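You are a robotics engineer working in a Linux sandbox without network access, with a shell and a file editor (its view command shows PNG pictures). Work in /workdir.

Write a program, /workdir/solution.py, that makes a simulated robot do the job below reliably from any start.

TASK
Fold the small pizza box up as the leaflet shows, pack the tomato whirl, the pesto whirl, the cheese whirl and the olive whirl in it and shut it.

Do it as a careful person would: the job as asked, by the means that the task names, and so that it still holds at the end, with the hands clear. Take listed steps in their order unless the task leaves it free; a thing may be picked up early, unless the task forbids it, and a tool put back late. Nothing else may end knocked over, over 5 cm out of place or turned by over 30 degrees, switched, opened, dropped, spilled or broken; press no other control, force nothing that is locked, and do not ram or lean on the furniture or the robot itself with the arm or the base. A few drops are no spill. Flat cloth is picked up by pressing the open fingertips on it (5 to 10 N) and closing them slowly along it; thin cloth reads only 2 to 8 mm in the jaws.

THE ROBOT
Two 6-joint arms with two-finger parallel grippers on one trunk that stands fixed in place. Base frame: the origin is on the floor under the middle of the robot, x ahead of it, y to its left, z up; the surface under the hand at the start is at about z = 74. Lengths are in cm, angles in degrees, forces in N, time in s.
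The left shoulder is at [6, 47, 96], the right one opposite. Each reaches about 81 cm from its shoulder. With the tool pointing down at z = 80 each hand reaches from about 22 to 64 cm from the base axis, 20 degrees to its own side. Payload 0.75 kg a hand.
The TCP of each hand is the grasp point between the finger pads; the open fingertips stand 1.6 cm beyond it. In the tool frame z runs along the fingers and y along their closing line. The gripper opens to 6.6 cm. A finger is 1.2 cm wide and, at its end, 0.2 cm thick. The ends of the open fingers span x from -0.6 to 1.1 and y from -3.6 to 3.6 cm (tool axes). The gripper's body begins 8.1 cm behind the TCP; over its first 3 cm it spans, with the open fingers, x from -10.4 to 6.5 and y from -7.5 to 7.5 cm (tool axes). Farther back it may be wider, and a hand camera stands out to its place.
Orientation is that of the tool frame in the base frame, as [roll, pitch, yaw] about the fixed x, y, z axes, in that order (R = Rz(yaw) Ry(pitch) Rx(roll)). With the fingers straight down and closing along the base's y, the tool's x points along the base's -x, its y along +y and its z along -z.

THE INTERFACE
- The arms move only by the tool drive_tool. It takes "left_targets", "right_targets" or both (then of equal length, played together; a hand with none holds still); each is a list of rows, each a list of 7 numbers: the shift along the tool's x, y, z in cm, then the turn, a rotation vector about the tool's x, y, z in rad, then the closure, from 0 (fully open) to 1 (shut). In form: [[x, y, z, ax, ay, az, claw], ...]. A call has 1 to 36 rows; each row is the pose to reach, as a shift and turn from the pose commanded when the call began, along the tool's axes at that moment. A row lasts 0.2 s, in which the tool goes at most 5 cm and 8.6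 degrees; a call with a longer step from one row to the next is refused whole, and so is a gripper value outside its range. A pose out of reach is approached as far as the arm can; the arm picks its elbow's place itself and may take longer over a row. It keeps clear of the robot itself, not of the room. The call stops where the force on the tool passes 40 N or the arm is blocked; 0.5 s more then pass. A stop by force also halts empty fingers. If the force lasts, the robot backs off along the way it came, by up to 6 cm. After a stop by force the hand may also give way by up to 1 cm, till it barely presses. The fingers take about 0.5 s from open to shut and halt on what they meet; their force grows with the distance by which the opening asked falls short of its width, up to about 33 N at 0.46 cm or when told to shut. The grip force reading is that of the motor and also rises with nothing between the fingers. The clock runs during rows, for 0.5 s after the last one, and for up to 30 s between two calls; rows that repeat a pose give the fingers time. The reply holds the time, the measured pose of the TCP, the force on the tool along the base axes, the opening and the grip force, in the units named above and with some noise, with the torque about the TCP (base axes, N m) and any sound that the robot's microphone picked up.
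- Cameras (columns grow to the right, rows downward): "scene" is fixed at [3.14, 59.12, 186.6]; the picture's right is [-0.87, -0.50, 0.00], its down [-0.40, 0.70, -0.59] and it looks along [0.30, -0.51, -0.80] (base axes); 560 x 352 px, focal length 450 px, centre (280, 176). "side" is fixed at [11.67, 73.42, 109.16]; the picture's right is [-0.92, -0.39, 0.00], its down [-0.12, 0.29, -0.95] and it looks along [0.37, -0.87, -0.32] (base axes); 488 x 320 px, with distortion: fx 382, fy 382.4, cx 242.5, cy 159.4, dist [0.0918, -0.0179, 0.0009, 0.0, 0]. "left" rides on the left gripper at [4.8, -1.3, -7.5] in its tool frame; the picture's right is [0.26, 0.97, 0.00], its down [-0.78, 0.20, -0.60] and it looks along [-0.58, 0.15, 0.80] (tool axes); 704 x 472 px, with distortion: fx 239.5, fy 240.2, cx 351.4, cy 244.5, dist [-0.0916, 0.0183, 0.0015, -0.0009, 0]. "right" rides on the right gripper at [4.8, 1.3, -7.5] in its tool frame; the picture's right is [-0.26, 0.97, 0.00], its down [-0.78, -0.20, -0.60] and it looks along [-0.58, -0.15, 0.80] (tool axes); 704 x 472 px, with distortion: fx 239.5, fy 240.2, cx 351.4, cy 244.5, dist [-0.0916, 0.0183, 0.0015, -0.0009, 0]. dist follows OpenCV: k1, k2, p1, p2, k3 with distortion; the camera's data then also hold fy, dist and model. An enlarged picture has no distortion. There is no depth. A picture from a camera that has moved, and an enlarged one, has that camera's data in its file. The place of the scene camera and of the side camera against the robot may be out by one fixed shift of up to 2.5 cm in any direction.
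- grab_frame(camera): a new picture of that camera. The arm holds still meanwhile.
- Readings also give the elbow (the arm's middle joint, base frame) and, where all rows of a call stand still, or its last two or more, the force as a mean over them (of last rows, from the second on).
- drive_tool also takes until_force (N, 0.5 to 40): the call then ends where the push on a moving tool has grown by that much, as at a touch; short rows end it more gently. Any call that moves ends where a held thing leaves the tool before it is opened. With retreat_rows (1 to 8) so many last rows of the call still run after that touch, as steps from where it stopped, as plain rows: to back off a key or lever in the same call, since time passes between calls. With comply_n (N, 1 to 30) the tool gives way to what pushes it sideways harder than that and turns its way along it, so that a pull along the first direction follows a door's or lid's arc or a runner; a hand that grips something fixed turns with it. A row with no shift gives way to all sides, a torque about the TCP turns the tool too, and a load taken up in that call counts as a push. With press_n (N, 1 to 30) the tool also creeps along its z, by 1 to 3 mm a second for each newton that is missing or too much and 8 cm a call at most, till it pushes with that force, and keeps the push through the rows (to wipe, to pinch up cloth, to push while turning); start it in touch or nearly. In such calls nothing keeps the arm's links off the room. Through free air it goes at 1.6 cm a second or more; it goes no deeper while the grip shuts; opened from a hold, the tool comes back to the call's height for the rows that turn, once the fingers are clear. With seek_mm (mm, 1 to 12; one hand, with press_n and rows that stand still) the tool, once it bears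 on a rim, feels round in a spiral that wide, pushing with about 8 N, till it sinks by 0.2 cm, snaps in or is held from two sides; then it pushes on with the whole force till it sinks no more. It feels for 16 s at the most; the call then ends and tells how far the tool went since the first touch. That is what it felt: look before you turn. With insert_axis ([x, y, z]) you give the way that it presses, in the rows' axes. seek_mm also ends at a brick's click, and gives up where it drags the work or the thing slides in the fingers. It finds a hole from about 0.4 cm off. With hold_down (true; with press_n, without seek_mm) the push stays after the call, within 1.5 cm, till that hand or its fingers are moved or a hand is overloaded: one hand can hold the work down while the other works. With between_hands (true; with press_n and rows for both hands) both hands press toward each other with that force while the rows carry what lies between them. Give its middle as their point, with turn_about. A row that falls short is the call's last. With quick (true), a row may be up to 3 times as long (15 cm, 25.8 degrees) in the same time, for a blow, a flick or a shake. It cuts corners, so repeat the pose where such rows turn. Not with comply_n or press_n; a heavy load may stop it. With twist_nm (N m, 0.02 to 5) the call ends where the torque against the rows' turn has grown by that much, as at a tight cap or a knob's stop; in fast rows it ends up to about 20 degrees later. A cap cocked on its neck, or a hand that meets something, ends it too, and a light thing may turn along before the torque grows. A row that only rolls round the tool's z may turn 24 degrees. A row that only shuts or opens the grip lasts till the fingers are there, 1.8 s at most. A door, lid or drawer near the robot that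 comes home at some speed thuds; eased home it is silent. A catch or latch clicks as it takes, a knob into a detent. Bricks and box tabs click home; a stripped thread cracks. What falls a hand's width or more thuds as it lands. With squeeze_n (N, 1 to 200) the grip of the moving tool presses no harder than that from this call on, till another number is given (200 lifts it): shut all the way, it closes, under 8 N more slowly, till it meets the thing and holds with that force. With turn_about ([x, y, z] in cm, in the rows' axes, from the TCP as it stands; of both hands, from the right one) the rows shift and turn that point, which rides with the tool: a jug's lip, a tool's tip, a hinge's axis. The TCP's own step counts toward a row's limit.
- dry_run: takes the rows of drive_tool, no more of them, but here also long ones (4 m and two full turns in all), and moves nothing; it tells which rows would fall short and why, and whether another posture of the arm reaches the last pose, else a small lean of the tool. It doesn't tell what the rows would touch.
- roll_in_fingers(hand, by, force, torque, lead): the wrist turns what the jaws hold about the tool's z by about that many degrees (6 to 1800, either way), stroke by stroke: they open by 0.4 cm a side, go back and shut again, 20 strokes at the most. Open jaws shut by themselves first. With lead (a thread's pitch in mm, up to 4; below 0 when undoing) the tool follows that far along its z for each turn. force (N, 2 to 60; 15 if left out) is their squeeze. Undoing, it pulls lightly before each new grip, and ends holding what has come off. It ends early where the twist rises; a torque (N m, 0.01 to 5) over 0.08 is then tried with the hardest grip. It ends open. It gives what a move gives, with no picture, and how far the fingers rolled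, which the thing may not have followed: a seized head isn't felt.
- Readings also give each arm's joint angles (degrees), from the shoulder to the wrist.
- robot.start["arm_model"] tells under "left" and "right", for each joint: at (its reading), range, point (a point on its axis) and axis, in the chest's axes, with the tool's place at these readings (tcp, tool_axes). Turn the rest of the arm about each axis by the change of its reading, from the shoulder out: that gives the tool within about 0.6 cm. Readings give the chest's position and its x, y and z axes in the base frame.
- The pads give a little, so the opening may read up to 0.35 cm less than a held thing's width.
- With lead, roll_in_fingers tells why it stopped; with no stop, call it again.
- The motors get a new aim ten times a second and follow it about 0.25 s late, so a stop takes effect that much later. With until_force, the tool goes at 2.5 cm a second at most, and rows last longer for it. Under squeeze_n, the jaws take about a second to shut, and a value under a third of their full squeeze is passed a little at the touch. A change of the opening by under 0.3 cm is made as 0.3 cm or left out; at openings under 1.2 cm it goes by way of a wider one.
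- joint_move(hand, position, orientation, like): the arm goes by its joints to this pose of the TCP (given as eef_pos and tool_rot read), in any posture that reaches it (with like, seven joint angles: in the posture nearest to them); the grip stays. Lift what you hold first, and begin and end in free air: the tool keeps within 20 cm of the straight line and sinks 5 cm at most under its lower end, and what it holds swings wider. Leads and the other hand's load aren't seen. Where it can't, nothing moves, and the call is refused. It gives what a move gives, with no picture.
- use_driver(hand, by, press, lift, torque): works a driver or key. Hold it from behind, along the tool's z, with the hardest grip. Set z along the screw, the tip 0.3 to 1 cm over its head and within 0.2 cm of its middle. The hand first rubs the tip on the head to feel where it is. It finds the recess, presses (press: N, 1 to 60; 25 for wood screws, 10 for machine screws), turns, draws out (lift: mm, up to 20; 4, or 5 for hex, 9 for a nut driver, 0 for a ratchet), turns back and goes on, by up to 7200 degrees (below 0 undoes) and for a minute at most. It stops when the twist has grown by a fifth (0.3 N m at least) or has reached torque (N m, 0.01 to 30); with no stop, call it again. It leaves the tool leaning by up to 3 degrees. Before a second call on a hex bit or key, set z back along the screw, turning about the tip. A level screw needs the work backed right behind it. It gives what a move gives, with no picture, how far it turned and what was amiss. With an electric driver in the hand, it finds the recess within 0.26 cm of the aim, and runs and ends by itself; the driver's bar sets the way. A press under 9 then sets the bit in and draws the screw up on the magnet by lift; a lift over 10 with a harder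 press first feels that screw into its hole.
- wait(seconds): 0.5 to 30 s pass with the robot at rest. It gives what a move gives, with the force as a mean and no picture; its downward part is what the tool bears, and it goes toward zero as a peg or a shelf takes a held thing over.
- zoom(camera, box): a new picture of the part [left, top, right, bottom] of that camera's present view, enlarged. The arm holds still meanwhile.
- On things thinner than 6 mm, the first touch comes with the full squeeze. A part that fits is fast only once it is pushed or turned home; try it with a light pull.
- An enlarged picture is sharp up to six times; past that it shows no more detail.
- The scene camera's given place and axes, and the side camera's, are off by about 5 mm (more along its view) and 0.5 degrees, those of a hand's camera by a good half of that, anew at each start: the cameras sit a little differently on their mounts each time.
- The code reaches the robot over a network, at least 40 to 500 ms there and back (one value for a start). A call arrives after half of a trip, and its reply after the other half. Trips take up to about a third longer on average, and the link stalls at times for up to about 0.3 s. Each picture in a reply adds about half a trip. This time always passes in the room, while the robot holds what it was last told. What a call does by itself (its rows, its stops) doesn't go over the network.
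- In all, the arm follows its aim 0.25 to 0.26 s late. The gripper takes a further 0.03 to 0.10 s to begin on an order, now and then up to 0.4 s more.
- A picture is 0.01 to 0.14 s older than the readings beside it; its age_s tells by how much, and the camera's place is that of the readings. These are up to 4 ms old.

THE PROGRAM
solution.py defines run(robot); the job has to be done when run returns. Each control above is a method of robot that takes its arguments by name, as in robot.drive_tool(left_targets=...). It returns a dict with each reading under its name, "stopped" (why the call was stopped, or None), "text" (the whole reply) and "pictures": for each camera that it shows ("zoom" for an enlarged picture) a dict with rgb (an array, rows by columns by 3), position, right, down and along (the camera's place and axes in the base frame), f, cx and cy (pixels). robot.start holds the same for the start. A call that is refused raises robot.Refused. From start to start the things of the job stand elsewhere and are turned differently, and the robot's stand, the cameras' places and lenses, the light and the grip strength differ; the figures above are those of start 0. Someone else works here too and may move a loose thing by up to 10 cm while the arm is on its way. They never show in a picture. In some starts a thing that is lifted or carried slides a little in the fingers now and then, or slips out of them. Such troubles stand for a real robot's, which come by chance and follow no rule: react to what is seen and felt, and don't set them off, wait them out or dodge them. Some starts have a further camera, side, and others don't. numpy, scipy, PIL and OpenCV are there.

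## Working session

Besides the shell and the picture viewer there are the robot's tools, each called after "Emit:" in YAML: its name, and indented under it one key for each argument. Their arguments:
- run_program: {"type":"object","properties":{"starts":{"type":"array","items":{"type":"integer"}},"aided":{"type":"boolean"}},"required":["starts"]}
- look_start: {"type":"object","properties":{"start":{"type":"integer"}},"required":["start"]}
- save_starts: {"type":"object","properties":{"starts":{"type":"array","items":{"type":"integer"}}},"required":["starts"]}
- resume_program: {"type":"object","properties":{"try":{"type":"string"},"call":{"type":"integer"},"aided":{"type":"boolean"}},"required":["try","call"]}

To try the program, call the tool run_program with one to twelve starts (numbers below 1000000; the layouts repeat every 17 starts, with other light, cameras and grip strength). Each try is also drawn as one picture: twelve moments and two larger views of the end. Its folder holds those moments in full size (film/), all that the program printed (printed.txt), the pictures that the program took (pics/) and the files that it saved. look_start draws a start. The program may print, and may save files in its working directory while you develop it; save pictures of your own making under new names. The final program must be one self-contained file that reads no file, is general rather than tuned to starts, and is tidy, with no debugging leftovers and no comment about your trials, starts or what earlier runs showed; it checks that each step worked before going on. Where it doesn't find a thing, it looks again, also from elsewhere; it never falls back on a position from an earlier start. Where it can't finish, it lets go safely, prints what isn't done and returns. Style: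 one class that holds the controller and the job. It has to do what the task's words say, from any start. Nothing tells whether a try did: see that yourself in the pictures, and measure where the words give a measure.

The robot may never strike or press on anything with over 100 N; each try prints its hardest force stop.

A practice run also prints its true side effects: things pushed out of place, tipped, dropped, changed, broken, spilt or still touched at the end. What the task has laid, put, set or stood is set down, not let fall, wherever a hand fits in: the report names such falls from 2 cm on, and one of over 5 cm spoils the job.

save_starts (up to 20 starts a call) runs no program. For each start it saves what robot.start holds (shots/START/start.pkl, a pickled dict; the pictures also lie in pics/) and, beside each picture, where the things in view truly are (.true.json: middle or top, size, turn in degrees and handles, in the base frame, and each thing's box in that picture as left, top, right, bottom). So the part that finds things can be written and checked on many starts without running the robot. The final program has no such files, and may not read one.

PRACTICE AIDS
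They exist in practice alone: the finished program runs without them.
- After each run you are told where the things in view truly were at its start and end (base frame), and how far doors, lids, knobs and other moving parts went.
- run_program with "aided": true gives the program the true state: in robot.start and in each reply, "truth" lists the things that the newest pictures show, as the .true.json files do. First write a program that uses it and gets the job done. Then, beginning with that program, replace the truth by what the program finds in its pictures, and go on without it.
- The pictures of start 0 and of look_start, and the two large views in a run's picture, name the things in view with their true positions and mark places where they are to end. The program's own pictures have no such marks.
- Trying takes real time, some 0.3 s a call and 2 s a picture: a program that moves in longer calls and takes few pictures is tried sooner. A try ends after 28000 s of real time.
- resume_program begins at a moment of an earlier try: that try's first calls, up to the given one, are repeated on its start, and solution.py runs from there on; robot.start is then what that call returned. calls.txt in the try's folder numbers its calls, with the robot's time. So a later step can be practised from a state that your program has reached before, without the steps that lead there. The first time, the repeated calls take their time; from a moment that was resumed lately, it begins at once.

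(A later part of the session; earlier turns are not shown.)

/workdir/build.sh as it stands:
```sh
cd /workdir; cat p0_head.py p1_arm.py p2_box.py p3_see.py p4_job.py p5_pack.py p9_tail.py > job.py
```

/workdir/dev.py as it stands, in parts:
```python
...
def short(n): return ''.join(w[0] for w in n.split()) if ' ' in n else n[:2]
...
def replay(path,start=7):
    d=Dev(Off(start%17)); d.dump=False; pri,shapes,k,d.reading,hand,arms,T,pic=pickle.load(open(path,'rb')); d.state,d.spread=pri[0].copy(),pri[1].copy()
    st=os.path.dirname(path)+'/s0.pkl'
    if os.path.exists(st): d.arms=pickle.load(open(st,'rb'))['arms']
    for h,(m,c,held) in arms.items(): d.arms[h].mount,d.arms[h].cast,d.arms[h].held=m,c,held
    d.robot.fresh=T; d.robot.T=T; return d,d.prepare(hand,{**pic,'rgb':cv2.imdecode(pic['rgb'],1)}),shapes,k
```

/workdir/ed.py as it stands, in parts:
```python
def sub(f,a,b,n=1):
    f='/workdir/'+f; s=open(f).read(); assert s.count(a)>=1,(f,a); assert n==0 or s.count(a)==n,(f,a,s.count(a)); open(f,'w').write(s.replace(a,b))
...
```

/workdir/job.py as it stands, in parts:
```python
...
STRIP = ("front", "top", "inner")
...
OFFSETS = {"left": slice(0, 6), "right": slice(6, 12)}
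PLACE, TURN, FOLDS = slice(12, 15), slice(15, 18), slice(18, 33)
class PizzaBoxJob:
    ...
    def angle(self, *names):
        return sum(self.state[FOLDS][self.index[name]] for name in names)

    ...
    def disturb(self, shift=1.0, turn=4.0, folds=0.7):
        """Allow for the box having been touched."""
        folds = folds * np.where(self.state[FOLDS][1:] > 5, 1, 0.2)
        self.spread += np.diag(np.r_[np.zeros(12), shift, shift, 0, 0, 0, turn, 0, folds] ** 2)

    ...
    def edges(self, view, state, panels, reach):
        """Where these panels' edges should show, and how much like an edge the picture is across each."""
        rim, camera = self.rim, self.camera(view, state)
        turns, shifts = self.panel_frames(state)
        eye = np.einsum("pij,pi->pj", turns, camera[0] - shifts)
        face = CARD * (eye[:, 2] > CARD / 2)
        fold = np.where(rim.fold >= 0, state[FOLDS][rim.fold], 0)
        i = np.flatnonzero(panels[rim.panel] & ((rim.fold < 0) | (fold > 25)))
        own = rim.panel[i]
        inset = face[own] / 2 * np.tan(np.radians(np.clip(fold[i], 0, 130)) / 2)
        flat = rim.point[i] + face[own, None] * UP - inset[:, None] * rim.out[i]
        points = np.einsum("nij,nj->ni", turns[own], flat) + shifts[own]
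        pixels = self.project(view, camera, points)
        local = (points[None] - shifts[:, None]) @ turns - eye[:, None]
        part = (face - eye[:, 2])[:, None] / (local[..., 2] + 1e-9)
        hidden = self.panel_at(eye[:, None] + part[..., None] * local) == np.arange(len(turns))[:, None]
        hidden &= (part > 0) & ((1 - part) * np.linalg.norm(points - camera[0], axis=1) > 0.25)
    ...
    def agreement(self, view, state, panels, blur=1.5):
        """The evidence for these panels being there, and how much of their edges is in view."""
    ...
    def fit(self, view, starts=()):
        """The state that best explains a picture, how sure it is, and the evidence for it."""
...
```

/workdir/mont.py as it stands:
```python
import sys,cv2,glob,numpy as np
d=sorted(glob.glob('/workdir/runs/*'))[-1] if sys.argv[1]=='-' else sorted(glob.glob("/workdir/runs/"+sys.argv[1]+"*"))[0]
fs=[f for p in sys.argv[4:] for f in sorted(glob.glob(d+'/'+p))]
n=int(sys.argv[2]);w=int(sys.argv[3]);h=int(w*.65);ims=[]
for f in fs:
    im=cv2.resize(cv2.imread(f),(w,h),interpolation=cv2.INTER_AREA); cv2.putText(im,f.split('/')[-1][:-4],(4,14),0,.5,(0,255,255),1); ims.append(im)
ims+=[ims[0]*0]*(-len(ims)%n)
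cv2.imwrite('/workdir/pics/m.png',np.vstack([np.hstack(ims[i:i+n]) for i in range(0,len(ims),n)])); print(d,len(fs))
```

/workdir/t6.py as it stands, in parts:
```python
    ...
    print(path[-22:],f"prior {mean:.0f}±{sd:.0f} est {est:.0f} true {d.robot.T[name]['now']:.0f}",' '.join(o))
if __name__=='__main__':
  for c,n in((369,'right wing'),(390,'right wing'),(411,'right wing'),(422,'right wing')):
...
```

```bash
cd /workdir && cat dev.py go; ls runs/106_start233 | tail -30; tail -60 runs/106_start233/log.txt | cut -c1-220
```

```text
import os,sys,pickle,time,traceback,inspect
os.environ.setdefault('OPENBLAS_NUM_THREADS','1')
from job import *
np.set_printoptions(suppress=True,precision=2,linewidth=220)
NM={'front wall':'front','wall top':'top','inner wall':'inner','back wall':'back','lid flap':'flap','right lid wing':'right wing','left lid wing':'left wing'}
def short(n): return ''.join(w[0] for w in n.split()) if ' ' in n else n[:2]
class Link:
    def __init__(s,r,n=0): s.r=r; s.start=r.start; s.n=n; s.T={}; s.fresh={}; s.note(r.start); s.Refused=r.Refused; s.t=0
    def note(s,o):
        s.fresh={}
        for t in o.get('truth',[]):
            n=t['name'].replace('small pizza box','').strip(); s.fresh[NM.get(n,n) or 'box']=t
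        s.T.update(s.fresh); s.t=o.get('time_s',getattr(s,'t',0))
    def __getattr__(s,k):
        f=getattr(s.r,k)
        def g(**a):
            o=f(**a); s.n+=1; s.note(o)
            ex=[l[:170] for l in o['text'].split('\n') if not l.startswith(('left_','right_','time_s','chest','left joints','right joints','stops so far'))]
            if ex and k=='drive_tool': print('   !!',s.n,[e[:110] for e in ex])
            return o
        return g
class Dev(PizzaBoxJob):
    def __init__(s,robot,state=None):
        if not isinstance(robot,Off): sys.stdout=open('log.txt','w',buffering=1)
        if state:
            s.table=s.loose=None; s.clicks=0; s.limit=60.5; s.dropped=False; s.missed=[]
            s.__dict__.update(pickle.load(open(state if state[0]=='/' else '/workdir/runs/'+state,'rb'))); s.robot=Link(robot,s.calls); s.robot.T={**s.T,**s.robot.T}; s.build_blank()
            for a in s.arms.values(): a.gain=getattr(a,'gain',.9); a.held=getattr(a,'held',None); a.trust=getattr(a,'trust',0)
        else: super().__init__(Link(robot))
        s.dump=True; s.told={}
    def save(s,name):
        s.calls=s.robot.n; s.T=s.robot.T; s.reading={k:v for k,v in s.reading.items() if k!='pictures'}
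        pickle.dump({k:v for k,v in s.__dict__.items() if k not in('robot','sheet')},open(name+'.pkl','wb')); print('SAVED',name,'at call',s.calls)
    def tr(s,all=False):
        T=s.robot.T; b=T.get('box'); now={short(n):round(t['now']) for n,t in T.items() if 'now' in t}
        if b: now['@']=f"{b['centre'][0]},{b['centre'][1]},{b['yaw']%360:.0f}"+(f" tilt{b['tilt']}" if b['tilt'] else '')
        o={k:v for k,v in now.items() if (all and v!=0) or (v!=s.told.get(k,0) if k=='@' else abs(v-s.told.get(k,0))>1)}; s.told.update(o)
        return ' '.join(f'{k}={v}' for k,v in o.items())
    def draw(s,view,state):
        im=view.rgb.copy(); e=s.edges(view,state,np.ones(15,bool),3)
        if e:
            for uv,l,f in zip(e.pixels,e.like.max(1),e.free):
                if f: cv2.circle(im,tuple(np.round(uv*8).astype(int)),10,(0,255,0) if l>.35 else (255,0,0),-1,cv2.LINE_AA,3)
        return im
    def fit(s,view,starts=()):
        f=super().fit(view,starts); s.fits.append(f); return f
    def locate(s,view,shapes=(),reach=12,swing=36):
        k=dict(reach=reach,swing=swing)
        pri=(s.state.copy(),s.spread.copy()); s.fits=[]; ok=super().locate(view,shapes,**k); T=s.robot.fresh
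        f=next((f for f in s.fits if f.state is s.state),None) or max(s.fits,key=lambda f:f.evidence); st=f.state
        b=s.robot.T.get('box'); e=f"({st[12]-b['centre'][0]:.1f},{st[13]-b['centre'][1]:.1f},{s.wrap(st[17]-b['yaw']):.0f})" if b else ''
        sd=np.sqrt(np.diag(s.spread))
        a=' '.join(f"{short(n)}={st[18+i]:.0f}"+(f"/{T[n]['now']:.0f}" if n in T else '') for n,i in s.index.items() if i and(pri[1][18+i,18+i]>36 or(shapes and n in shapes[0])or(n in T and abs(T[n]['now']-st[18+i])>7)))
        print(f" {s.robot.n} look {view.hand[0]} {'ok' if ok else 'FAIL'} {f.evidence:.0f}/{f.amount:.0f} {[round(f.evidence) for f in s.fits] if len(s.fits)>1 else ''} box {st[12]:.1f},{st[13]:.1f},{st[17]:.0f} e{e} {a}")
        if s.dump:
            cv2.imwrite(f'v{s.robot.n:03d}.jpg',s.draw(view,st)[:,:,::-1],[1,80]); s.fits=[]
            pickle.dump((pri,shapes,k,{k:v for k,v in s.reading.items() if k!='pictures'},view.hand,{h:(a.mount,a.cast,a.held) for h,a in s.arms.items()},T,{**s.pic,'rgb':cv2.imencode('.png',s.pic['rgb'])[1]}),open(f'v{s.robot.n:03d}.pk','wb'))
        return ok
    def find_mount(s,view):
        f=super().find_mount(view)
        if f[0]>s.arms[view.hand].trust: print(' ',s.robot.n,'mount',view.hand,round(f[0],2),f[1])
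        return f
    def prepare(s,hand,picture):
        s.pic=picture; return super().prepare(hand,picture)
    def save(s,name):
        s.calls=s.robot.n; s.T=s.robot.T; s.reading={k:v for k,v in s.reading.items() if k!='pictures'}
        pickle.dump({k:v for k,v in s.__dict__.items() if k not in('robot','sheet','pic','fits')},open(name+'.pkl','wb')); print('SAVED',name,'at call',s.calls)
    def move(s,h,*goals,**k):
        ok=super().move(h,*goals,**k); f=sys._getframe(1)
        while f.f_code.co_name in('go','carry','lift'): f=f.f_back
        tag=f.f_code.co_name; ch=s.tr()
        if tag in('settle','travel') and ok and not ch: return ok
        tip,R=s.pose(h); a=s.arms[h]; aim=s.forward(h,a.aim+s.state[OFFSETS[h]])[0]; B=s.rot(UP,s.yaw); v=lambda x,n:','.join(f'{c:.{n}f}' for c in x)
        print(f"   {s.robot.n} {tag} {h[0]}{'' if ok else ' STOP'} at {v(s.in_box(tip),1)} e {v((tip-aim)@B,1)} w{s.opening(h):.1f}/{a.gap:.1f} g{s.reading[h+'_grip_force']:.0f} F{v(s.reading[h+'_force'],0)} | {ch}")
        return ok
    def feel_table(s,job,inside):
        super().feel_table(job,inside); print('     lift',round(job.lift,2))
    def bring(s,place):
        print(' ',s.robot.n,'bring',np.round(s.state[[12,13,17]],1),'->',place); super().bring(place)
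    def attempt(s,name,step,creases,shapes):
        i=[x[0] for x in s.steps_of_job()].index(name); ok=super().attempt(name,step,creases,shapes)
        print(f"== {i} {name}: {'ok' if ok else 'FAILED'} t={s.robot.t:.0f} | {s.tr(True)}"); s.save(f's{i}'); return ok
    def do(s,a,b=99):
        for st in s.steps_of_job()[a:b+1]:
            if not s.attempt(*st): return False
        if b==99: s.withdraw()
        return True
    def snap(s,name,p=None,r=10,cam='side'):
        if not hasattr(s,'cams'): s.cams={}
        if cam not in s.cams: s.cams[cam]={k:v for k,v in s.robot.grab_frame(camera=cam)['pictures'][cam].items()}
        c=s.cams[cam]; d=(s.spot(0,0,3) if p is None else p)-c['position']; z=d@c['along']; u=c['cx']+c['f']*(d@c['right'])/z; v=c['cy']+c['f']*(d@c['down'])/z; w=c['f']*r/z; H,W=c['rgb'].shape[:2]
        o=s.robot.zoom(camera=cam,box=[int(x) for x in np.clip([u-1.5*w,v-w,u+1.5*w,v+w],0,[W,H,W,H])]); cv2.imwrite(name+'.png',o['pictures']['zoom']['rgb'][:,:,::-1])
    def whirls(s,view,middle,reach,height=None):
        F=PizzaBoxJob.whirls(s,view,middle,reach,height); W={k[:3]:np.array(t['centre']) for k,t in s.robot.T.items() if 'whirl' in k}; o=[]; im=view.rgb.copy()
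        for f in F:
            k=min(W,key=lambda k:np.linalg.norm((W[k]-f.top)[:2])) if W else ''
            o.append(f"{k} {f.score:.2f} {np.round((f.top-(W[k] if W else 0))[:2],1)}")
            a=np.linspace(0,6.28,24)
            for uv in s.project(view,s.camera(view,s.state),f.top+2.6*np.c_[np.cos(a),np.sin(a),0*a]): cv2.circle(im,tuple(np.round(uv).astype(int)),1,(0,255,255),-1)
        print(f" {s.robot.n} whirls",' | '.join(o))
        if s.dump: cv2.imwrite(f'w{s.robot.n:03d}.jpg',im[:,:,::-1],[1,80])
        return F
    def find_raised(s,whirls,view,aside):
        z=[w.top[2] for w in whirls]; super().find_raised(whirls,view,aside); W={k[:3]:np.array(t['centre']) for k,t in s.robot.T.items() if 'whirl' in k}
        print('     raised',[round(float(w.top[2]-a),1) for w,a in zip(whirls,z)],{k:np.round(s.in_box(c),1).tolist() for k,c in W.items()})
    def find_table(s,views):
        super().find_table(views); near=lambda y:next((x for x in np.arange(5,60,.5) if (s.table@[x,y,1]).max()<0),-1)
        print('  table near edge at y=-10,5,20,35:',[float(near(y)) for y in(-10,5,20,35)],'left end',max([y for y in range(70) if (s.table@[42,y,1]).max()<0]),'tray',s.loose.mean(0))
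def guard(f):
    def run(robot):
        try: f(robot)
        except Exception as e: print(''.join(l for l in traceback.format_exc().splitlines(True) if '^^' not in l and '~~' not in l)[-900:])
    return run
class Off:
    offline=1; Refused=Exception
    def __init__(s,n):
        import json
        s.start=pickle.load(open(f'/workdir/shots/{n}/start.pkl','rb')); s.start['truth']=[t for c in s.start['pictures'] for t in json.load(open(f'/workdir/shots/{n}/pics/000_{c}.true.json'))['things']]
def replay(path,start=7):
    d=Dev(Off(start%17)); d.dump=False; pri,shapes,k,d.reading,hand,arms,T,pic=pickle.load(open(path,'rb')); d.state,d.spread=pri[0].copy(),pri[1].copy()
    st=os.path.dirname(path)+'/s0.pkl'
    if os.path.exists(st): d.arms=pickle.load(open(st,'rb'))['arms']
    for h,(m,c,held) in arms.items(): d.arms[h].mount,d.arms[h].cast,d.arms[h].held=m,c,held
    d.robot.fresh=T; d.robot.T=T; return d,d.prepare(hand,{**pic,'rgb':cv2.imdecode(pic['rgb'],1)}),shapes,k
#!/bin/sh
# ./go a b [run/state] : write a dev solution that does steps a..b
cd /workdir; sh build.sh; python3 -c "import dev" || exit 1
cat > solution.py <<E
import sys
sys.path.insert(0,'/workdir')
from dev import *
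@guard
def run(robot):
    d=Dev(robot${3:+,'$3.pkl'})
    $4
    d.do($1,$2)
E
[ -n "$3" ] && python3 -c "import pickle;print('call',pickle.load(open('/workdir/runs/$3.pkl','rb'))['calls'])"
true
v887.pk
v889.jpg
v889.pk
w003.jpg
w635.jpg
w684.jpg
w687.jpg
w690.jpg
w694.jpg
w714.jpg
w717.jpg
w720.jpg
w724.jpg
w739.jpg
w742.jpg
w744.jpg
w746.jpg
w750.jpg
w753.jpg
w756.jpg
w760.jpg
w775.jpg
w778.jpg
w781.jpg
w785.jpg
w800.jpg
w803.jpg
w805.jpg
w807.jpg
w821.jpg
   819 set_down r at -3.6,-4.0,11.7 e 0.3,-0.3,-0.2 w6.4/6.6 g0 F-3,-4,-8 | 
 821 look r ok 56/133  box 38.5,7.3,179 e(0.1,-0.5,-1) lbe=97/82
 821 whirls che 0.86 [-0.  -0.9] | tom 0.77 [-0.3 -0.7] | pes 0.74 [-0.3 -0.8] | oli 0.72 [-0.1 -0.9]
== 10 pack the whirls: ok t=1487 | rw=92 rbe=95 li=-1 ba=26 rs=89 fl=57 lw=91 lbe=82 rfe=90 fr=90 ls=89 to=84 lfe=90 in=95 @=38.4,7.8,180
SAVED s10 at call 821
  823 bring [ 38.5   7.3 179. ] -> [ 39.   9. 180.]
 825 look l FAIL 12/87 [12, -14] box 38.3,7.4,179 e(-0.1,-0.4,-1) lbe=96/82
Trying to shut the lid: the box isn't where it was expected.
   826 back_off l at 0.1,-8.1,21.9 e -0.1,0.2,0.2 w6.6/6.6 g0 F-1,1,-7 | 
 829 look l ok 30/81 [30, 22, 14, 11, 13, 13] box 38.3,7.1,180 e(-0.1,-0.7,-0) ba=28 li=-0/-1
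  829 bring [ 38.3   7.1 179.5] -> [ 39.   9. 180.]
 831 look l FAIL 9/82 [9, 9] box 38.1,7.3,177 e(-0.3,-0.5,-3) lbe=95/82
Trying to shut the lid: the box isn't where it was expected.
   832 back_off l at 0.0,-8.3,21.8 e 0.0,0.0,0.1 w6.6/6.6 g0 F-1,-0,-8 | 
 835 look l ok 31/93 [31, 23, 12, 10, 12, 12, -4, -7, 4, 4, 4, -3] box 38.3,6.8,178 e(-0.1,-1.0,-2) ba=17 li=-0/-1
  835 bring [ 38.3   6.8 178.5] -> [ 38.  11. 180.]
 837 look l FAIL 10/73 [10, -19] box 38.0,7.1,179 e(-0.4,-0.7,-1) lbe=94/82
Trying to shut the lid: the box isn't where it was expected.
   838 back_off l at 0.0,-8.1,21.8 e 0.1,0.1,-0.0 w6.6/6.6 g0 F-0,0,-7 | 
 841 look l ok 31/83 [31, 22, 20, 9, 11, 15] box 38.6,6.9,179 e(0.2,-0.9,-1) ba=28 li=-0/-1
  841 bring [ 38.6   6.9 179.2] -> [ 39.   9. 180.]
 843 look l ok 14/69 [14, 5] box 38.2,7.2,179 e(-0.2,-0.6,-1) lbe=95/82
   846 pull l at 0.0,-8.4,2.5 e 0.0,-0.1,0.0 w3.5/3.5 g0 F1,-3,4 | 
   847 pull l at 0.0,-8.4,2.3 e 0.0,-0.1,-0.2 w0.9/0.0 g16 F-3,2,5 | 
   848 pull l at 0.0,-8.3,2.4 e 0.0,0.0,-0.1 w0.9/0.0 g17 F8,-7,-8 | @=39.1,9.4,181
   849 pull l at -0.5,-8.1,12.1 e -0.5,0.2,0.1 w6.6/6.6 g0 F-2,1,-6 | @=39.1,9.5,181
 852 look l ok 16/72 [16, -17] box 38.8,9.0,179 e(-0.3,-0.5,-2) lbe=95/82
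 854 look l ok 26/127 [26, 27] box 39.2,8.6,180 e(0.1,-0.9,-1) 
   857 lower_lid l at -0.1,-9.2,4.0 e -0.1,-0.0,0.1 w6.6/6.6 g0 F-8,5,5 | @=39.1,8.8,180
   858 settle r at 0.3,33.4,15.1 e 0.3,0.1,-0.2 w6.4/6.6 g0 F3,-0,5 | @=39.1,8.7,180
   861 push_lid r at 0.0,27.8,4.8 e 0.0,-0.1,-0.0 w1.6/1.5 g0 F-5,-2,5 | 
   862 push_lid r at 0.0,8.3,16.2 e 0.0,0.1,0.0 w6.6/6.6 g0 F-9,-10,2 | li=11
   863 lower_lid r at -0.2,8.3,13.5 e -0.2,0.1,0.2 w6.6/6.6 g0 F-10,-12,4 | li=15 ba=90
   864 lower_lid r at -0.3,7.8,11.2 e -0.3,0.0,0.1 w6.6/6.6 g0 F-9,-11,4 | li=22 lbe=93
   865 lower_lid r at -0.3,7.2,9.6 e -0.3,-0.1,0.3 w6.6/6.6 g0 F-7,-10,5 | li=30
   866 lower_lid r at -0.3,7.3,8.5 e -0.3,-0.1,0.4 w6.6/6.6 g0 F-8,-12,6 | li=36 @=39.1,8.6,180
   867 lower_lid r at -0.2,7.5,7.9 e -0.2,-0.1,0.6 w6.6/6.6 g0 F-10,-13,5 | li=42
   868 lower_lid r at -0.2,7.1,7.3 e -0.2,-0.0,0.5 w6.6/6.6 g0 F4,2,6 | li=45
   869 lower_lid r at -0.1,6.9,6.6 e -0.1,0.1,0.2 w6.6/6.6 g0 F-10,-14,6 | li=52 @=39.1,8.7,180
   870 lower_lid r at -0.1,6.7,6.4 e -0.1,0.1,0.3 w6.6/6.6 g0 F-9,-14,4 | li=56 lbe=95
   871 lower_lid r at -0.3,6.5,6.1 e -0.3,0.1,0.2 w6.6/6.5 g0 F-11,-17,5 | li=63
   872 lower_lid r at -0.3,6.4,5.9 e -0.3,0.1,0.2 w6.3/6.3 g1 F-12,-17,4 | li=69 @=39.1,8.8,180
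   873 lower_lid l at -0.1,-14.1,12.0 e -0.1,0.3,0.4 w6.6/6.6 g0 F-1,-0,-8 | @=39.0,8.9,180
FAULT lowered 873
Trying to shut the lid: injected.
   874 back_off l at -0.3,-17.7,20.8 e -0.2,0.1,0.5 w6.6/6.6 g0 F0,-2,-8 | @=39.0,9.0,180
   875 back_off r at -0.4,8.6,15.4 e -0.2,-0.1,0.1 w6.6/6.6 g0 F-1,-1,-7 | li=46 ba=67 @=39.0,9.3,180
   877 settle r at 6.8,36.6,24.1 e -0.2,-0.0,0.2 w6.6/6.6 g0 F9,8,1 | li=37
 879 look l ok 42/106 [16, 42, 32, 16, 11, 11] box 39.3,8.8,181 e(0.3,-0.5,1) ba=57 li=29/37
 881 look l FAIL 18/134 [18, 15] box 39.2,8.5,180 e(0.2,-0.8,0) 
Trying to shut the lid: the box isn't where it was expected.
   882 back_off l at 0.2,-17.6,19.0 e 0.1,0.1,0.2 w6.6/6.6 g0 F-2,-1,-8 | 
   883 back_off r at 7.5,37.0,34.6 e -0.1,0.0,0.5 w6.6/6.6 g0 F-7,-6,-9 | 
 887 look l ok 39/101 [19, 39, 31, 17, 10, 11] box 39.2,8.7,180 e(0.2,-0.6,0) ba=57 li=30/37
 889 look l FAIL 20/133 [20, 16] box 39.2,8.4,180 e(0.2,-0.9,0) 
Trying to shut the lid: the box isn't where it was expected.
   890 back_off l at 0.2,-17.5,18.7 e -0.0,0.0,0.1 w6.6/6.6 g0 F-2,-2,-7 | 
   891 back_off r at 7.4,36.5,34.0 e 0.0,-0.1,0.2 w6.6/6.6 g0 F-8,-7,-8 | 
== 11 shut the lid: FAILED t=1638 | rw=91 rbe=95 li=37 ba=66 rs=89 fl=57 lw=91 lbe=95 rfe=90 fr=90 ls=89 to=83 lfe=90 in=96 @=39.0,9.3,180
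SAVED s11 at call 893
```

```bash
cd /workdir && python3 mont.py 106_start233 2 700 v825.jpg v829.jpg v854.jpg v881.jpg
```

```text
/workdir/runs/106_start233 4
```

View /workdir/pics/m.png

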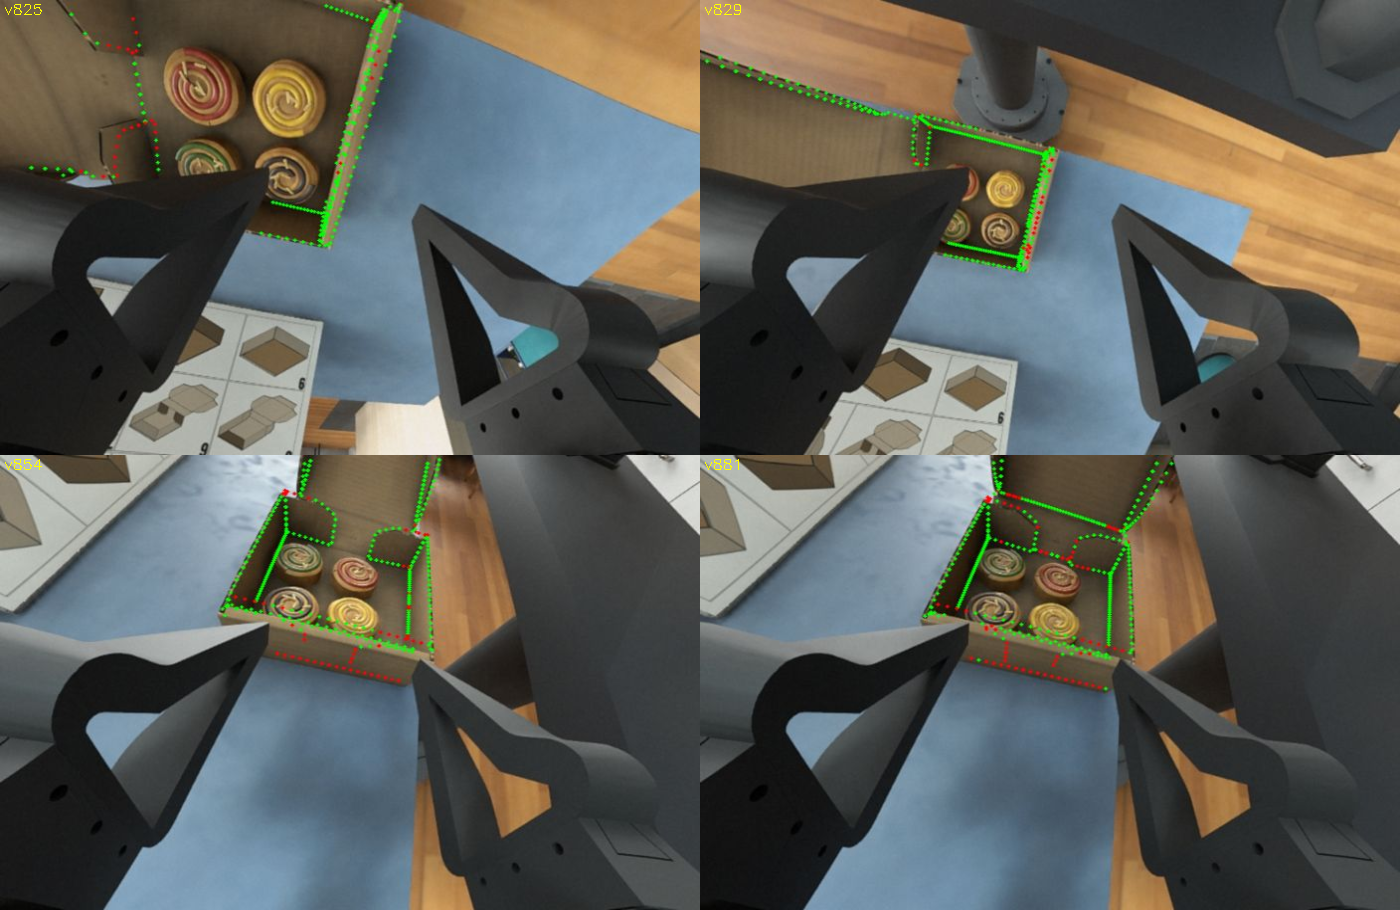

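```bash
cd /workdir && cat > t11.py <<'E'
from dev import *
import sys,glob
for p in sys.argv[1:]:
    d,view,shapes,k=replay(p)
    sd=np.sqrt(np.diag(d.spread))
    print(p[-8:],' '.join(f"{short(n)}={d.state[18+i]:.0f}({sd[18+i]:.1f})"+(f"/{d.robot.T[n]['now']:.0f}" if n in d.robot.T else '') for n,i in d.index.items() if i), np.round(d.state[12:18],1))
E
python3 t11.py $(ls runs/106_start233/v*.pk | awk 'NR%6==0' | tail -14) runs/106_start233/v825.pk; grep -n "lbe" runs/106_start233/log.txt | cut -c1-170 | sed -n 1,40p; cat p2_box.py | sed -n 40,104p
```

```text
/v293.pk fr=41(1.0)/40 to=3(3.2)/3 in=16(3.5)/14 ba=0(0.8) li=-0(1.0)/0 fl=0(1.1)/0 rs=72(0.6)/75 rfe=81(0.6)/81 rbe=-0(1.0)/-1 rw=-0(1.2)/0 ls=73(1.0) lfe=79(0.5) lbe=0(1.0) lw=-0(1.2)/0 [ 37.1  20.   73.8  -0.   -0.  179.7]
/v325.pk fr=37(3.3) to=3(3.4) in=15(6.1) ba=1(1.0)/-0 li=-0(1.1)/0 fl=-0(1.3)/0 rs=63(3.0)/62 rfe=81(3.3) rbe=91(3.3)/88 rw=0(1.3)/0 ls=72(3.1)/76 lfe=80(3.5)/80 lbe=80(15.3)/82 lw=-0(1.4)/0 [ 36.9  19.9  73.9  -0.   -0.  179.6]
/v351.pk fr=36(10.0)/36 to=3(3.4)/3 in=15(3.7)/14 ba=0(0.8)/1 li=-0(1.0) fl=-0(1.1) rs=90(3.1)/91 rfe=86(5.0)/88 rbe=91(1.1)/83 rw=0(1.2) ls=90(3.1)/92 lfe=84(5.0)/88 lbe=83(1.5)/74 lw=-0(1.1) [ 37.9  17.   73.9  -0.   -0.1 180.9]
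/v392.pk fr=90(1.4) to=90(1.4)/88 in=90(1.4)/91 ba=-0(0.8)/0 li=-0(0.9)/-0 fl=-0(1.1) rs=89(0.6)/89 rfe=90(1.4) rbe=95(1.1)/96 rw=0(1.2) ls=90(1.2)/89 lfe=90(1.4)/90 lbe=80(0.7)/76 lw=-0(0.9)/0 [ 38.1  19.1  73.9  -0.   -0.1 179.5]
/v428.pk fr=89(0.9) to=90(1.5)/88 in=90(1.5) ba=0(0.7)/-0 li=-0(0.8)/0 fl=-0(0.8)/0 rs=90(1.0)/89 rfe=90(1.4)/90 rbe=95(1.1)/96 rw=13(15.0)/30 ls=89(1.0) lfe=90(1.5) lbe=97(1.0)/97 lw=-0(0.8)/0 [ 40.   13.5  73.9  -0.   -0.1 179.6]
/v481.pk fr=89(1.0)/89 to=89(1.8)/87 in=90(1.8)/92 ba=0(0.6)/0 li=-0(0.8) fl=-0(0.8) rs=89(0.9)/89 rfe=90(1.8)/90 rbe=95(1.2)/96 rw=90(1.2) ls=89(1.0)/89 lfe=90(1.9)/90 lbe=96(1.1)/97 lw=-0(0.7) [ 39.   14.   73.9  -0.   -0.1 174. ]
/v522.pk fr=88(1.3) to=88(2.0)/87 in=91(2.0) ba=0(0.6)/-0 li=0(0.6)/0 fl=-0(0.8)/1 rs=89(1.3) rfe=90(2.0)/90 rbe=95(1.5)/96 rw=89(1.0)/92 ls=89(1.1)/89 lfe=90(2.1) lbe=96(1.2)/97 lw=37(15.0)/49 [ 38.9  14.5  73.9  -0.   -0.1 170. ]
/v576.pk fr=88(1.3) to=87(2.1)/86 in=92(2.1) ba=-0(0.5)/-0 li=0(0.6)/0 fl=-0(0.9)/1 rs=89(1.2) rfe=90(1.9)/90 rbe=96(1.4)/96 rw=88(1.1)/92 ls=88(1.1)/89 lfe=90(2.0) lbe=96(1.4)/97 lw=89(15.0)/92 [ 38.1  13.7  73.9  -0.   -0.1 171.7]
/v623.pk fr=88(1.4) to=88(2.3)/86 in=92(2.3) ba=-0(0.6)/-0 li=0(0.6)/0 fl=36(15.0)/49 rs=89(1.4) rfe=90(1.9)/90 rbe=96(1.6)/96 rw=88(1.6)/92 ls=89(1.3) lfe=90(2.0) lbe=96(1.4)/96 lw=90(1.4)/92 [ 39.4  13.4  73.9  -0.   -0.1 179.8]
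/v661.pk fr=89(0.9)/90 to=88(2.3)/85 in=92(2.3)/94 ba=19(10.0)/18 li=0(0.6) fl=55(1.0) rs=89(0.9)/89 rfe=90(1.6)/90 rbe=95(1.2)/95 rw=89(1.7) ls=88(0.9)/89 lfe=90(1.7)/90 lbe=96(1.1)/96 lw=89(1.2) [ 42.1  10.9  74.   -0.   -0.1 197.6]
/v714.pk fr=90(1.5)/90 to=88(3.0)/84 in=92(2.9)/95 ba=30(2.3)/30 li=1(1.8) fl=54(2.3) rs=89(1.1)/89 rfe=89(2.4)/90 rbe=95(1.8)/95 rw=88(1.1) ls=88(1.4)/89 lfe=90(2.5)/90 lbe=96(2.2)/96 lw=89(2.2) [ 39.2   6.7  74.   -0.   -0.1 180.9]
/v793.pk fr=89(1.0)/90 to=86(2.4)/84 in=94(2.3)/95 ba=28(1.2)/26 li=0(1.0) fl=54(2.8) rs=87(0.9)/89 rfe=89(1.8)/90 rbe=95(1.1)/95 rw=88(1.9) ls=88(1.1)/89 lfe=88(2.0)/90 lbe=97(1.6)/82 lw=89(1.2) [ 38.9   6.9  74.   -0.   -0.1 178.8]
/v831.pk fr=91(1.5)/90 to=85(2.9)/84 in=96(2.8)/95 ba=28(4.2) li=-0(1.9) fl=54(3.7)/57 rs=88(1.3)/89 rfe=88(2.5)/90 rbe=96(1.8)/95 rw=88(1.3) ls=88(1.4)/89 lfe=88(2.7)/90 lbe=97(2.4)/82 lw=89(2.3) [ 38.3   7.1  74.   -0.   -0.1 179.5]
/v854.pk fr=92(0.8)/90 to=85(4.0)/84 in=96(4.0)/96 ba=23(1.9) li=-0(1.9) fl=54(4.7)/57 rs=93(1.0)/89 rfe=88(3.9)/90 rbe=95(1.4)/95 rw=88(1.3)/92 ls=88(1.1)/89 lfe=88(2.9)/90 lbe=95(1.3) lw=90(3.4) [ 38.8   9.   74.1  -0.   -0.1 179.4]
/v825.pk fr=89(0.8)/90 to=85(2.1)/84 in=95(1.9)/95 ba=26(0.9) li=0(0.9) fl=54(3.1)/57 rs=87(0.6)/89 rfe=88(1.6)/90 rbe=95(0.9)/95 rw=88(2.3) ls=88(0.8)/89 lfe=88(1.9)/90 lbe=97(1.4)/82 lw=89(1.1) [ 38.5   7.3  74.   -0.   -0.1 179. ]
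137:   208 bend l at -5.4,-2.3,1.4 e -0.3,-0.3,0.0 w2.4/2.3 g5 F9,-3,21 | lbe=-8 ls=139 lfe=-8
138:   209 let_go l at -7.6,-2.0,7.2 e -0.1,0.0,-0.1 w6.6/6.6 g0 F0,-0,-7 | lbe=1 ls=75 lfe=1 @=38.1,15.8,181
144:   220 bend l at -5.1,-2.3,1.4 e -0.4,-0.3,-0.1 w2.7/2.6 g4 F5,-2,23 | lbe=-11 ls=140 lfe=-11
145:   221 let_go l at -7.5,-1.9,7.3 e -0.5,0.1,-0.0 w6.6/6.6 g0 F-2,0,-6 | lbe=1 ls=78 lfe=1 @=38.0,15.7,181
147:== 1 fold up the sides: ok t=375 | rbe=-1 rs=74 lbe=1 rfe=-1 ls=78 lfe=1 @=38.0,15.7,181
165:== 2 fold in the front ears: ok t=439 | rbe=-1 ba=-1 rs=74 lbe=1 rfe=81 ls=76 lfe=80 @=38.2,16.0,181
183:== 3 raise the front wall: ok t=490 | rbe=-1 rs=72 lbe=1 rfe=81 fr=42 ls=74 to=4 lfe=80 in=14 @=38.3,15.9,181
204: 318 look l ok 52/131  box 36.9,19.9,180 e(-0.2,-0.3,-0) lbe=0/1
205:   320 fold_ear l at -8.2,12.6,2.4 e 0.1,-0.0,-0.2 w0.6/0.6 g1 F11,-10,-6 | lbe=4 ls=82
206:   322 fold_ear l at -6.6,4.4,2.8 e -0.0,-0.0,0.1 w0.6/0.6 g1 F3,-3,3 | ba=2 lbe=152 ls=79 @=37.1,20.2,180 tilt3
207:   323 fold_ear l at -4.0,8.7,10.8 e 0.1,0.1,-0.1 w2.5/2.5 g0 F-1,1,-6 | ba=0 lbe=82 ls=76 @=37.1,20.2,180
208: 325 look l ok 44/128 [44, 43] box 36.9,19.9,180 e(-0.2,-0.3,-0) in=15 lbe=84/82
210:== 4 fold in the back ears: ok t=595 | rbe=88 rs=62 lbe=82 rfe=81 fr=40 ls=76 to=3 lfe=80 in=14 @=37.1,20.2,180
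223:   347 hold_sides r at -0.2,3.2,4.7 e -0.2,0.1,0.2 w6.4/6.6 g0 F8,11,17 | rs=77 lbe=80
224:   348 hold_sides r at -0.2,3.4,4.4 e -0.2,0.3,0.1 w5.4/5.6 g0 F3,2,20 | rbe=84 rs=84 lbe=77 ls=84
225:   349 hold_sides r at -0.3,3.6,3.8 e -0.3,0.5,-0.1 w4.5/4.7 g0 F5,2,23 | ba=2 rs=91 lbe=74 rfe=87 fr=36 ls=92 lfe=88 @=37.6,17.0,182 tilt2
227: 351 look l ok 40/110  box 37.8,16.8,181 e(0.3,-0.2,-1) fr=36/36 rbe=91/83 lbe=83/74
229:   355 roll_strip r at 0.1,3.2,11.3 e 0.1,0.1,-0.6 w6.6/6.6 g0 F8,13,-8 | rs=88 lbe=76 ls=90 in=25 @=37.6,16.8,182
247: 374 look l ok 42/122 [21, 26, 26, 42, -10, 10, 18, 41] box 37.7,17.0,181 e(0.3,0.0,-1) fr=89/90 to=82/77 in=94/102 lbe=83/76
252:== 5 roll the front wall in: ok t=697 | rbe=83 rs=89 lbe=76 rfe=90 fr=89 ls=89 to=88 lfe=90 in=91 @=37.5,16.9,182
264:   397 square_ear l at -8.2,4.1,3.3 e -0.1,-0.1,0.1 w0.4/0.4 g4 F-3,1,3 | lbe=172 @=37.6,22.1,183
265:   398 square_ear l at -6.8,8.8,12.2 e 0.2,0.0,0.2 w6.3/6.3 g0 F-1,2,-6 | lbe=97 @=37.6,22.2,183
266: 400 look l ok 40/91  box 37.9,22.2,183 e(0.3,-0.0,-0) lbe=98/97
268:== 6 square the back ears: ok t=741 | rbe=96 rs=89 lbe=97 rfe=90 fr=89 ls=89 to=88 lfe=90 in=91 @=37.6,22.2,183
384:== 7 fold the wings: ok t=1048 | rw=92 rbe=96 rs=89 fl=1 lw=92 lbe=97 rfe=90 fr=89 ls=89 to=86 lfe=90 in=93 @=38.3,14.6,172
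424:== 8 fold the flap: ok t=1159 | rw=92 rbe=95 rs=89 fl=57 lw=92 lbe=96 rfe=90 fr=89 ls=89 to=86 lfe=90 in=94 @=39.3,12.7,181
450:== 9 raise the back wall: ok t=1231 | rw=92 rbe=95 ba=32 rs=89 fl=57 lw=92 lbe=96 rfe=90 fr=90 ls=89 to=85 lfe=90 in=94 @=42.2,11.4,198
506:   772 set_down r at -4.0,2.5,0.9 e -0.1,0.0,-0.0 w4.8/0.0 g5 F-6,-10,4 | lbe=85
507:   773 set_down r at -3.9,2.6,11.9 e -0.0,0.1,-0.0 w6.4/6.6 g0 F-2,-3,-7 | ba=26 lbe=82 @=38.9,7.5,180
508: 775 look r ok 55/133  box 38.9,6.9,179 e(-0.0,-0.6,-1) lbe=97/82
518: 793 look r ok 21/85 [21, -12] box 38.9,7.0,179 e(0.0,-0.5,-1) lbe=97/82
521: 800 look r ok 55/137  box 38.5,7.1,179 e(0.1,-0.7,-1) lbe=97/82
531: 814 look r ok 19/54 [19, -11] box 38.6,7.3,179 e(0.2,-0.5,-1) lbe=97/82
534: 821 look r ok 56/133  box 38.5,7.3,179 e(0.1,-0.5,-1) lbe=97/82
536:== 10 pack the whirls: ok t=1487 | rw=92 rbe=95 li=-1 ba=26 rs=89 fl=57 lw=91 lbe=82 rfe=90 fr=90 ls=89 to=84 lfe=90 in=95 @=38.4,7.8,180
539: 825 look l FAIL 12/87 [12, -14] box 38.3,7.4,179 e(-0.1,-0.4,-1) lbe=96/82
544: 831 look l FAIL 9/82 [9, 9] box 38.1,7.3,177 e(-0.3,-0.5,-3) lbe=95/82
549: 837 look l FAIL 10/73 [10, -19] box 38.0,7.1,179 e(-0.4,-0.7,-1) lbe=94/82
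554: 843 look l ok 14/69 [14, 5] box 38.2,7.2,179 e(-0.2,-0.6,-1) lbe=95/82
559: 852 look l ok 16/72 [16, -17] box 38.8,9.0,179 e(-0.3,-0.5,-2) lbe=95/82
    def crease_between(self, panel, other):
        """Which of two panels hinges on the other; -1 if neither does."""
        if other < 0:
            return -1
        return other if self.parent[other] == panel else panel if self.parent[panel] == other else -1

    def panel_at(self, flat):
        cell = np.clip(np.round((flat[..., :2] + [15, 22]) * 20), 0, [599, 1199]).astype(int)
        return self.sheet[cell[..., 1], cell[..., 0]]

    def panel_frames(self, state):
        """The turn and shift that take each panel from the flat blank to its place in the room."""
        roll, pitch, yaw = state[TURN]
        turns, shifts = [self.rot([roll, pitch, 0]) @ self.rot(UP, yaw)], [state[PLACE]]
        for i, angle in list(enumerate(state[FOLDS]))[1:]:
            parent = self.parent[i]
            turns.append(turns[parent] @ self.rot(self.hinge[i], angle))
            shifts.append(shifts[parent] + (turns[parent] - turns[i]) @ self.crease[i])
        return np.array(turns), np.array(shifts)

    def outline(self):
        """Points along the edges of all panels, in the room."""
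        turns, shifts = self.panel_frames(self.state)
        return np.einsum("nij,nj->ni", turns[self.rim.panel], self.rim.point) + shifts[self.rim.panel]

    @property
    def yaw(self):
        return self.state[TURN][2]

    def way(self, x, y, z=0.0):
        """A direction of the box frame in the room."""
        return self.rot(UP, self.yaw) @ [x, y, z]

    def spot(self, x, y, z=0.0):
        """A point of the box frame in the room."""
        return self.state[PLACE] + self.way(x, y, z)

    def in_box(self, point):
        """A point of the room in the box frame."""
        return (point - self.state[PLACE]) @ self.rot(UP, self.yaw)

    def placed(self, name, flat, angles=()):
        """Where a point of a panel is, and how the panel is turned, were these creases at these angles."""
        state = self.state.copy()
        for crease, angle in dict(angles).items():
            state[FOLDS.start + self.index[crease]] = angle
        turns, shifts = self.panel_frames(state)
        turn = turns[self.index[name]]
        return turn @ [*flat, CARD / 2] + shifts[self.index[name]], turn

    def angle(self, *names):
        return sum(self.state[FOLDS][self.index[name]] for name in names)

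    def expect(self, name, angle, doubt):
        """Forget what was seen of a crease."""
        i = FOLDS.start + self.index[name]
        self.state[i] = angle
        self.spread[i], self.spread[:, i] = 0, 0
        self.spread[i, i] = doubt ** 2

    def disturb(self, shift=1.0, turn=4.0, folds=0.7):
        """Allow for the box having been touched."""
        folds = folds * np.where(self.state[FOLDS][1:] > 5, 1, 0.2)
        self.spread += np.diag(np.r_[np.zeros(12), shift, shift, 0, 0, 0, turn, 0, folds] ** 2)
```

```bash
cd /workdir && sed -n 1,39p p2_box.py; nproc; cat ed.py
```

```text
    # ------------------------------------------------------------------ the box

    def build_blank(self):
        """The panels, a map of which one covers each spot of the flat blank, and points along their edges."""
        panels = [(name, parent, crease, out, np.array(half + [(-x, y) for x, y in half[::-1]], float))
                  for name, parent, crease, out, half in SPINE]
        for side, sign in SIDES.items():
            flip = np.array([sign, 1.0])
            panels += [(f"{side} {name}", f"{side} side" if parent == "side" else parent, flip * crease, flip * out,
                        flip * outline) for name, parent, crease, out, outline in PAIRS]
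        self.index = {panel[0]: i for i, panel in enumerate(panels)}
        self.parent = [self.index.get(panel[1], -1) for panel in panels]
        self.crease = np.array([[*panel[2], CARD / 2] for panel in panels])
        self.outward = np.array([[*panel[3], 0.0] for panel in panels])
        self.hinge = np.cross(self.outward, UP)
        self.carried = np.zeros((len(panels), len(panels)), bool)
        self.sheet = np.full((1200, 600), -1, np.int16)
        for i, panel in enumerate(panels):
            cv2.fillPoly(self.sheet, [np.round((panel[4] + [15, 22]) * 320).astype(np.int32)], i, shift=4)
            if i:
                self.carried[i] = self.carried[self.parent[i]]
                self.carried[i, i] = True
        loops = [(i, panel[4], 1) for i, panel in enumerate(panels)]
        loops += [(0, np.array(SLOT) * [sign, 1], -1) for sign in SIDES.values()]
        rows = []
        for i, corners, solid in loops:
            following = np.roll(corners, -1, 0)
            way = solid * np.sign(np.sum(corners[:, 0] * following[:, 1] - corners[:, 1] * following[:, 0]))
            for start, end in zip(corners, following):
                length, along = np.linalg.norm(end - start), self.unit(end - start)
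                out, count = way * np.array([along[1], -along[0]]), round(length / 0.7)
                for k in range(count):
                    point = start + (k + 0.5) / count * (end - start)
                    fold = self.crease_between(i, self.panel_at(point + 0.08 * out))
                    rows.append([i, fold, *point, 0, *along, 0, *out, 0, length / count])
        rows = np.array(rows)
        self.rim = SimpleNamespace(panel=rows[:, 0].astype(int), fold=rows[:, 1].astype(int), point=rows[:, 2:5],
                                   along=rows[:, 5:8], out=rows[:, 8:11], length=rows[:, 11])

2
def sub(f,a,b,n=1):
    f='/workdir/'+f; s=open(f).read(); assert s.count(a)>=1,(f,a); assert n==0 or s.count(a)==n,(f,a,s.count(a)); open(f,'w').write(s.replace(a,b))
def swap(f,start,end,new):
    f='/workdir/'+f; s=open(f).read(); i=s.index(start); j=s.index(end,i+1); open(f,'w').write(s[:i]+new+s[j:])
```

```bash
cd /workdir && cp job.py old/job_106.py && python3 - <<'E'
from ed import *
sub('p3_see.py','''        i = np.flatnonzero(panels[rim.panel] & ((rim.fold < 0) | (fold > 25)))
''','''        if min(state[FOLDS][self.index[name]] for name in STRIP) > 70:
            panels = panels & ["front ear" not in name for name in self.index]
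        i = np.flatnonzero(panels[rim.panel] & ((rim.fold < 0) | (fold > 25)))
''')
E
sh build.sh; cat > t12.py <<'E'
from dev import *
import sys,glob,re,importlib.util,random
from multiprocessing import Pool
sp=importlib.util.spec_from_file_location('oj','/workdir/old/job_106.py'); oj=importlib.util.module_from_spec(sp); sp.loader.exec_module(oj)
import types
def one(p):
    out=[]
    for old in (1,0):
        d,view,shapes,k=replay(p)
        if d.angle('inner')<80 or shapes: return None
        if old: d.edges=types.MethodType(oj.PizzaBoxJob.edges,d)
        d.spread[OFFSETS[view.hand], OFFSETS[view.hand]] += np.diag([0.1, 0.1, 0.15, 0.3, 0.3, 0.2]) ** 2
        d.disturb(0.05, 0.2, 0.1)
        f=PizzaBoxJob.fit(d,view); out.append((f.evidence,f.amount))
    return p,out
if __name__=='__main__':
    P=glob.glob('runs/106_start23[0-7]/v[4-9]*.pk'); random.seed(1); random.shuffle(P); P=P[:160]+['runs/106_start233/v%d.pk'%n for n in (825,831,837,843,852,854,881,889)]
    R=[r for r in Pool(2).map(one,P) if r]
    r=np.array([[o[0][0]/o[0][1],o[1][0]/o[1][1]] for p,o in R]); print(len(r),np.percentile(r,[0,2,5,10,50,90],axis=0).T)
    for (p,o),x in zip(R,r):
        if x.min()<.22: print(p[5:],np.round(o).ravel(),np.round(x,2))
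E
time python3 t12.py
```

```text
142 [[0.03 0.12 0.14 0.21 0.41 0.49]
 [0.03 0.11 0.21 0.27 0.42 0.5 ]]
106_start234/v834.pk [ 2. 65.  2. 58.] [0.03 0.04]
106_start237/v969.pk [ 7. 86.  1. 48.] [0.09 0.03]
106_start234/v808.pk [ 29. 133.  31. 123.] [0.22 0.25]
106_start237/v897.pk [ 25. 131.  29. 109.] [0.19 0.27]
106_start230/v783.pk [ 19. 132.  28. 112.] [0.14 0.25]
106_start237/v889.pk [ 22. 144.  26. 123.] [0.15 0.21]
106_start234/v825.pk [ 2. 48.  2. 47.] [0.04 0.04]
106_start233/v881.pk [ 19. 133.  30. 118.] [0.14 0.25]
106_start235/v812.pk [ 27. 139.  39. 120.] [0.2  0.33]
106_start233/v825.pk [12. 87. 12. 80.] [0.14 0.16]
106_start233/v831.pk [ 8. 67.  8. 65.] [0.13 0.12]
106_start233/v837.pk [10. 72. 10. 72.] [0.14 0.14]
106_start233/v843.pk [14. 69. 14. 69.] [0.2 0.2]
106_start233/v852.pk [15. 71. 15. 70.] [0.21 0.21]
106_start233/v854.pk [ 26. 127.  25. 111.] [0.21 0.23]
106_start233/v881.pk [ 19. 133.  30. 118.] [0.14 0.25]
106_start233/v889.pk [ 21. 130.  40. 119.] [0.16 0.34]
real	0m51.275s
user	1m33.937s
sys	0m1.419s
```

```bash
cd /workdir && cat > t13.py <<'E'
from dev import *
import sys
ims=[]
for p in sys.argv[1:]:
    d,view,shapes,k=replay(p)
    d.spread[OFFSETS[view.hand], OFFSETS[view.hand]] += np.diag([0.1, 0.1, 0.15, 0.3, 0.3, 0.2]) ** 2
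    d.disturb(0.05, 0.2, 0.1)
    f=PizzaBoxJob.fit(d,view)
    print(p[-8:],round(f.evidence),round(f.amount),{short(n):tuple(int(round(x)) for x in d.agreement(view,f.state,np.arange(15)==i)) for n,i in d.index.items() if d.agreement(view,f.state,np.arange(15)==i)[1]>1},np.round(f.state[:6],1),np.round(d.state[:6],1), np.round(d.arms['left'].mount,2))
    e=d.edges(view,f.state,np.ones(15,bool),3); im=cv2.resize(view.rgb,None,fx=2.5,fy=2.5,interpolation=cv2.INTER_CUBIC)
    fo=(e.like*np.exp(-.5*(e.steps/1.5)**2)).max(1)
    for uv,l,fr,w in zip(e.pixels,fo,e.free,e.weight):
        if fr and w>.2: cv2.circle(im,tuple(np.round((uv+.5)*2.5-.5).astype(int)),2,(0,255,0) if l>.3 else (255,0,0),-1)
    ims.append(im[:760,:1150])
cv2.imwrite('pics/m.png',np.vstack(ims)[:,:,::-1])
E
python3 t13.py runs/106_start233/v825.pk runs/106_start233/v837.pk
```

```text
/v825.pk 12 80 {'ba': (0, 6), 'fr': (1, 2), 'to': (5, 15), 'in': (2, 6), 'li': (0, 2), 'rs': (0, 2), 'rbe': (-1, 10), 'ls': (4, 9), 'lbe': (-2, 14), 'lw': (1, 3)} [ 1.3  0.3 -0.7 -2.2 -0.5 -0.1] [ 1.4  0.2 -0.7 -2.3 -0.5 -0.2] [ 0.24  0.28 -0.11 -0.01  0.01 -0.05]
/v837.pk 10 72 {'ba': (-1, 3), 'to': (3, 15), 'li': (-1, 3), 'rs': (0, 3), 'rbe': (0, 11), 'ls': (4, 9), 'lbe': (-1, 13), 'lw': (0, 4)} [ 1.3  0.3 -0.7 -1.9 -0.5 -0.3] [ 1.3  0.2 -0.8 -1.8 -0.6 -0.3] [ 0.24  0.28 -0.11 -0.01  0.01 -0.05]
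```

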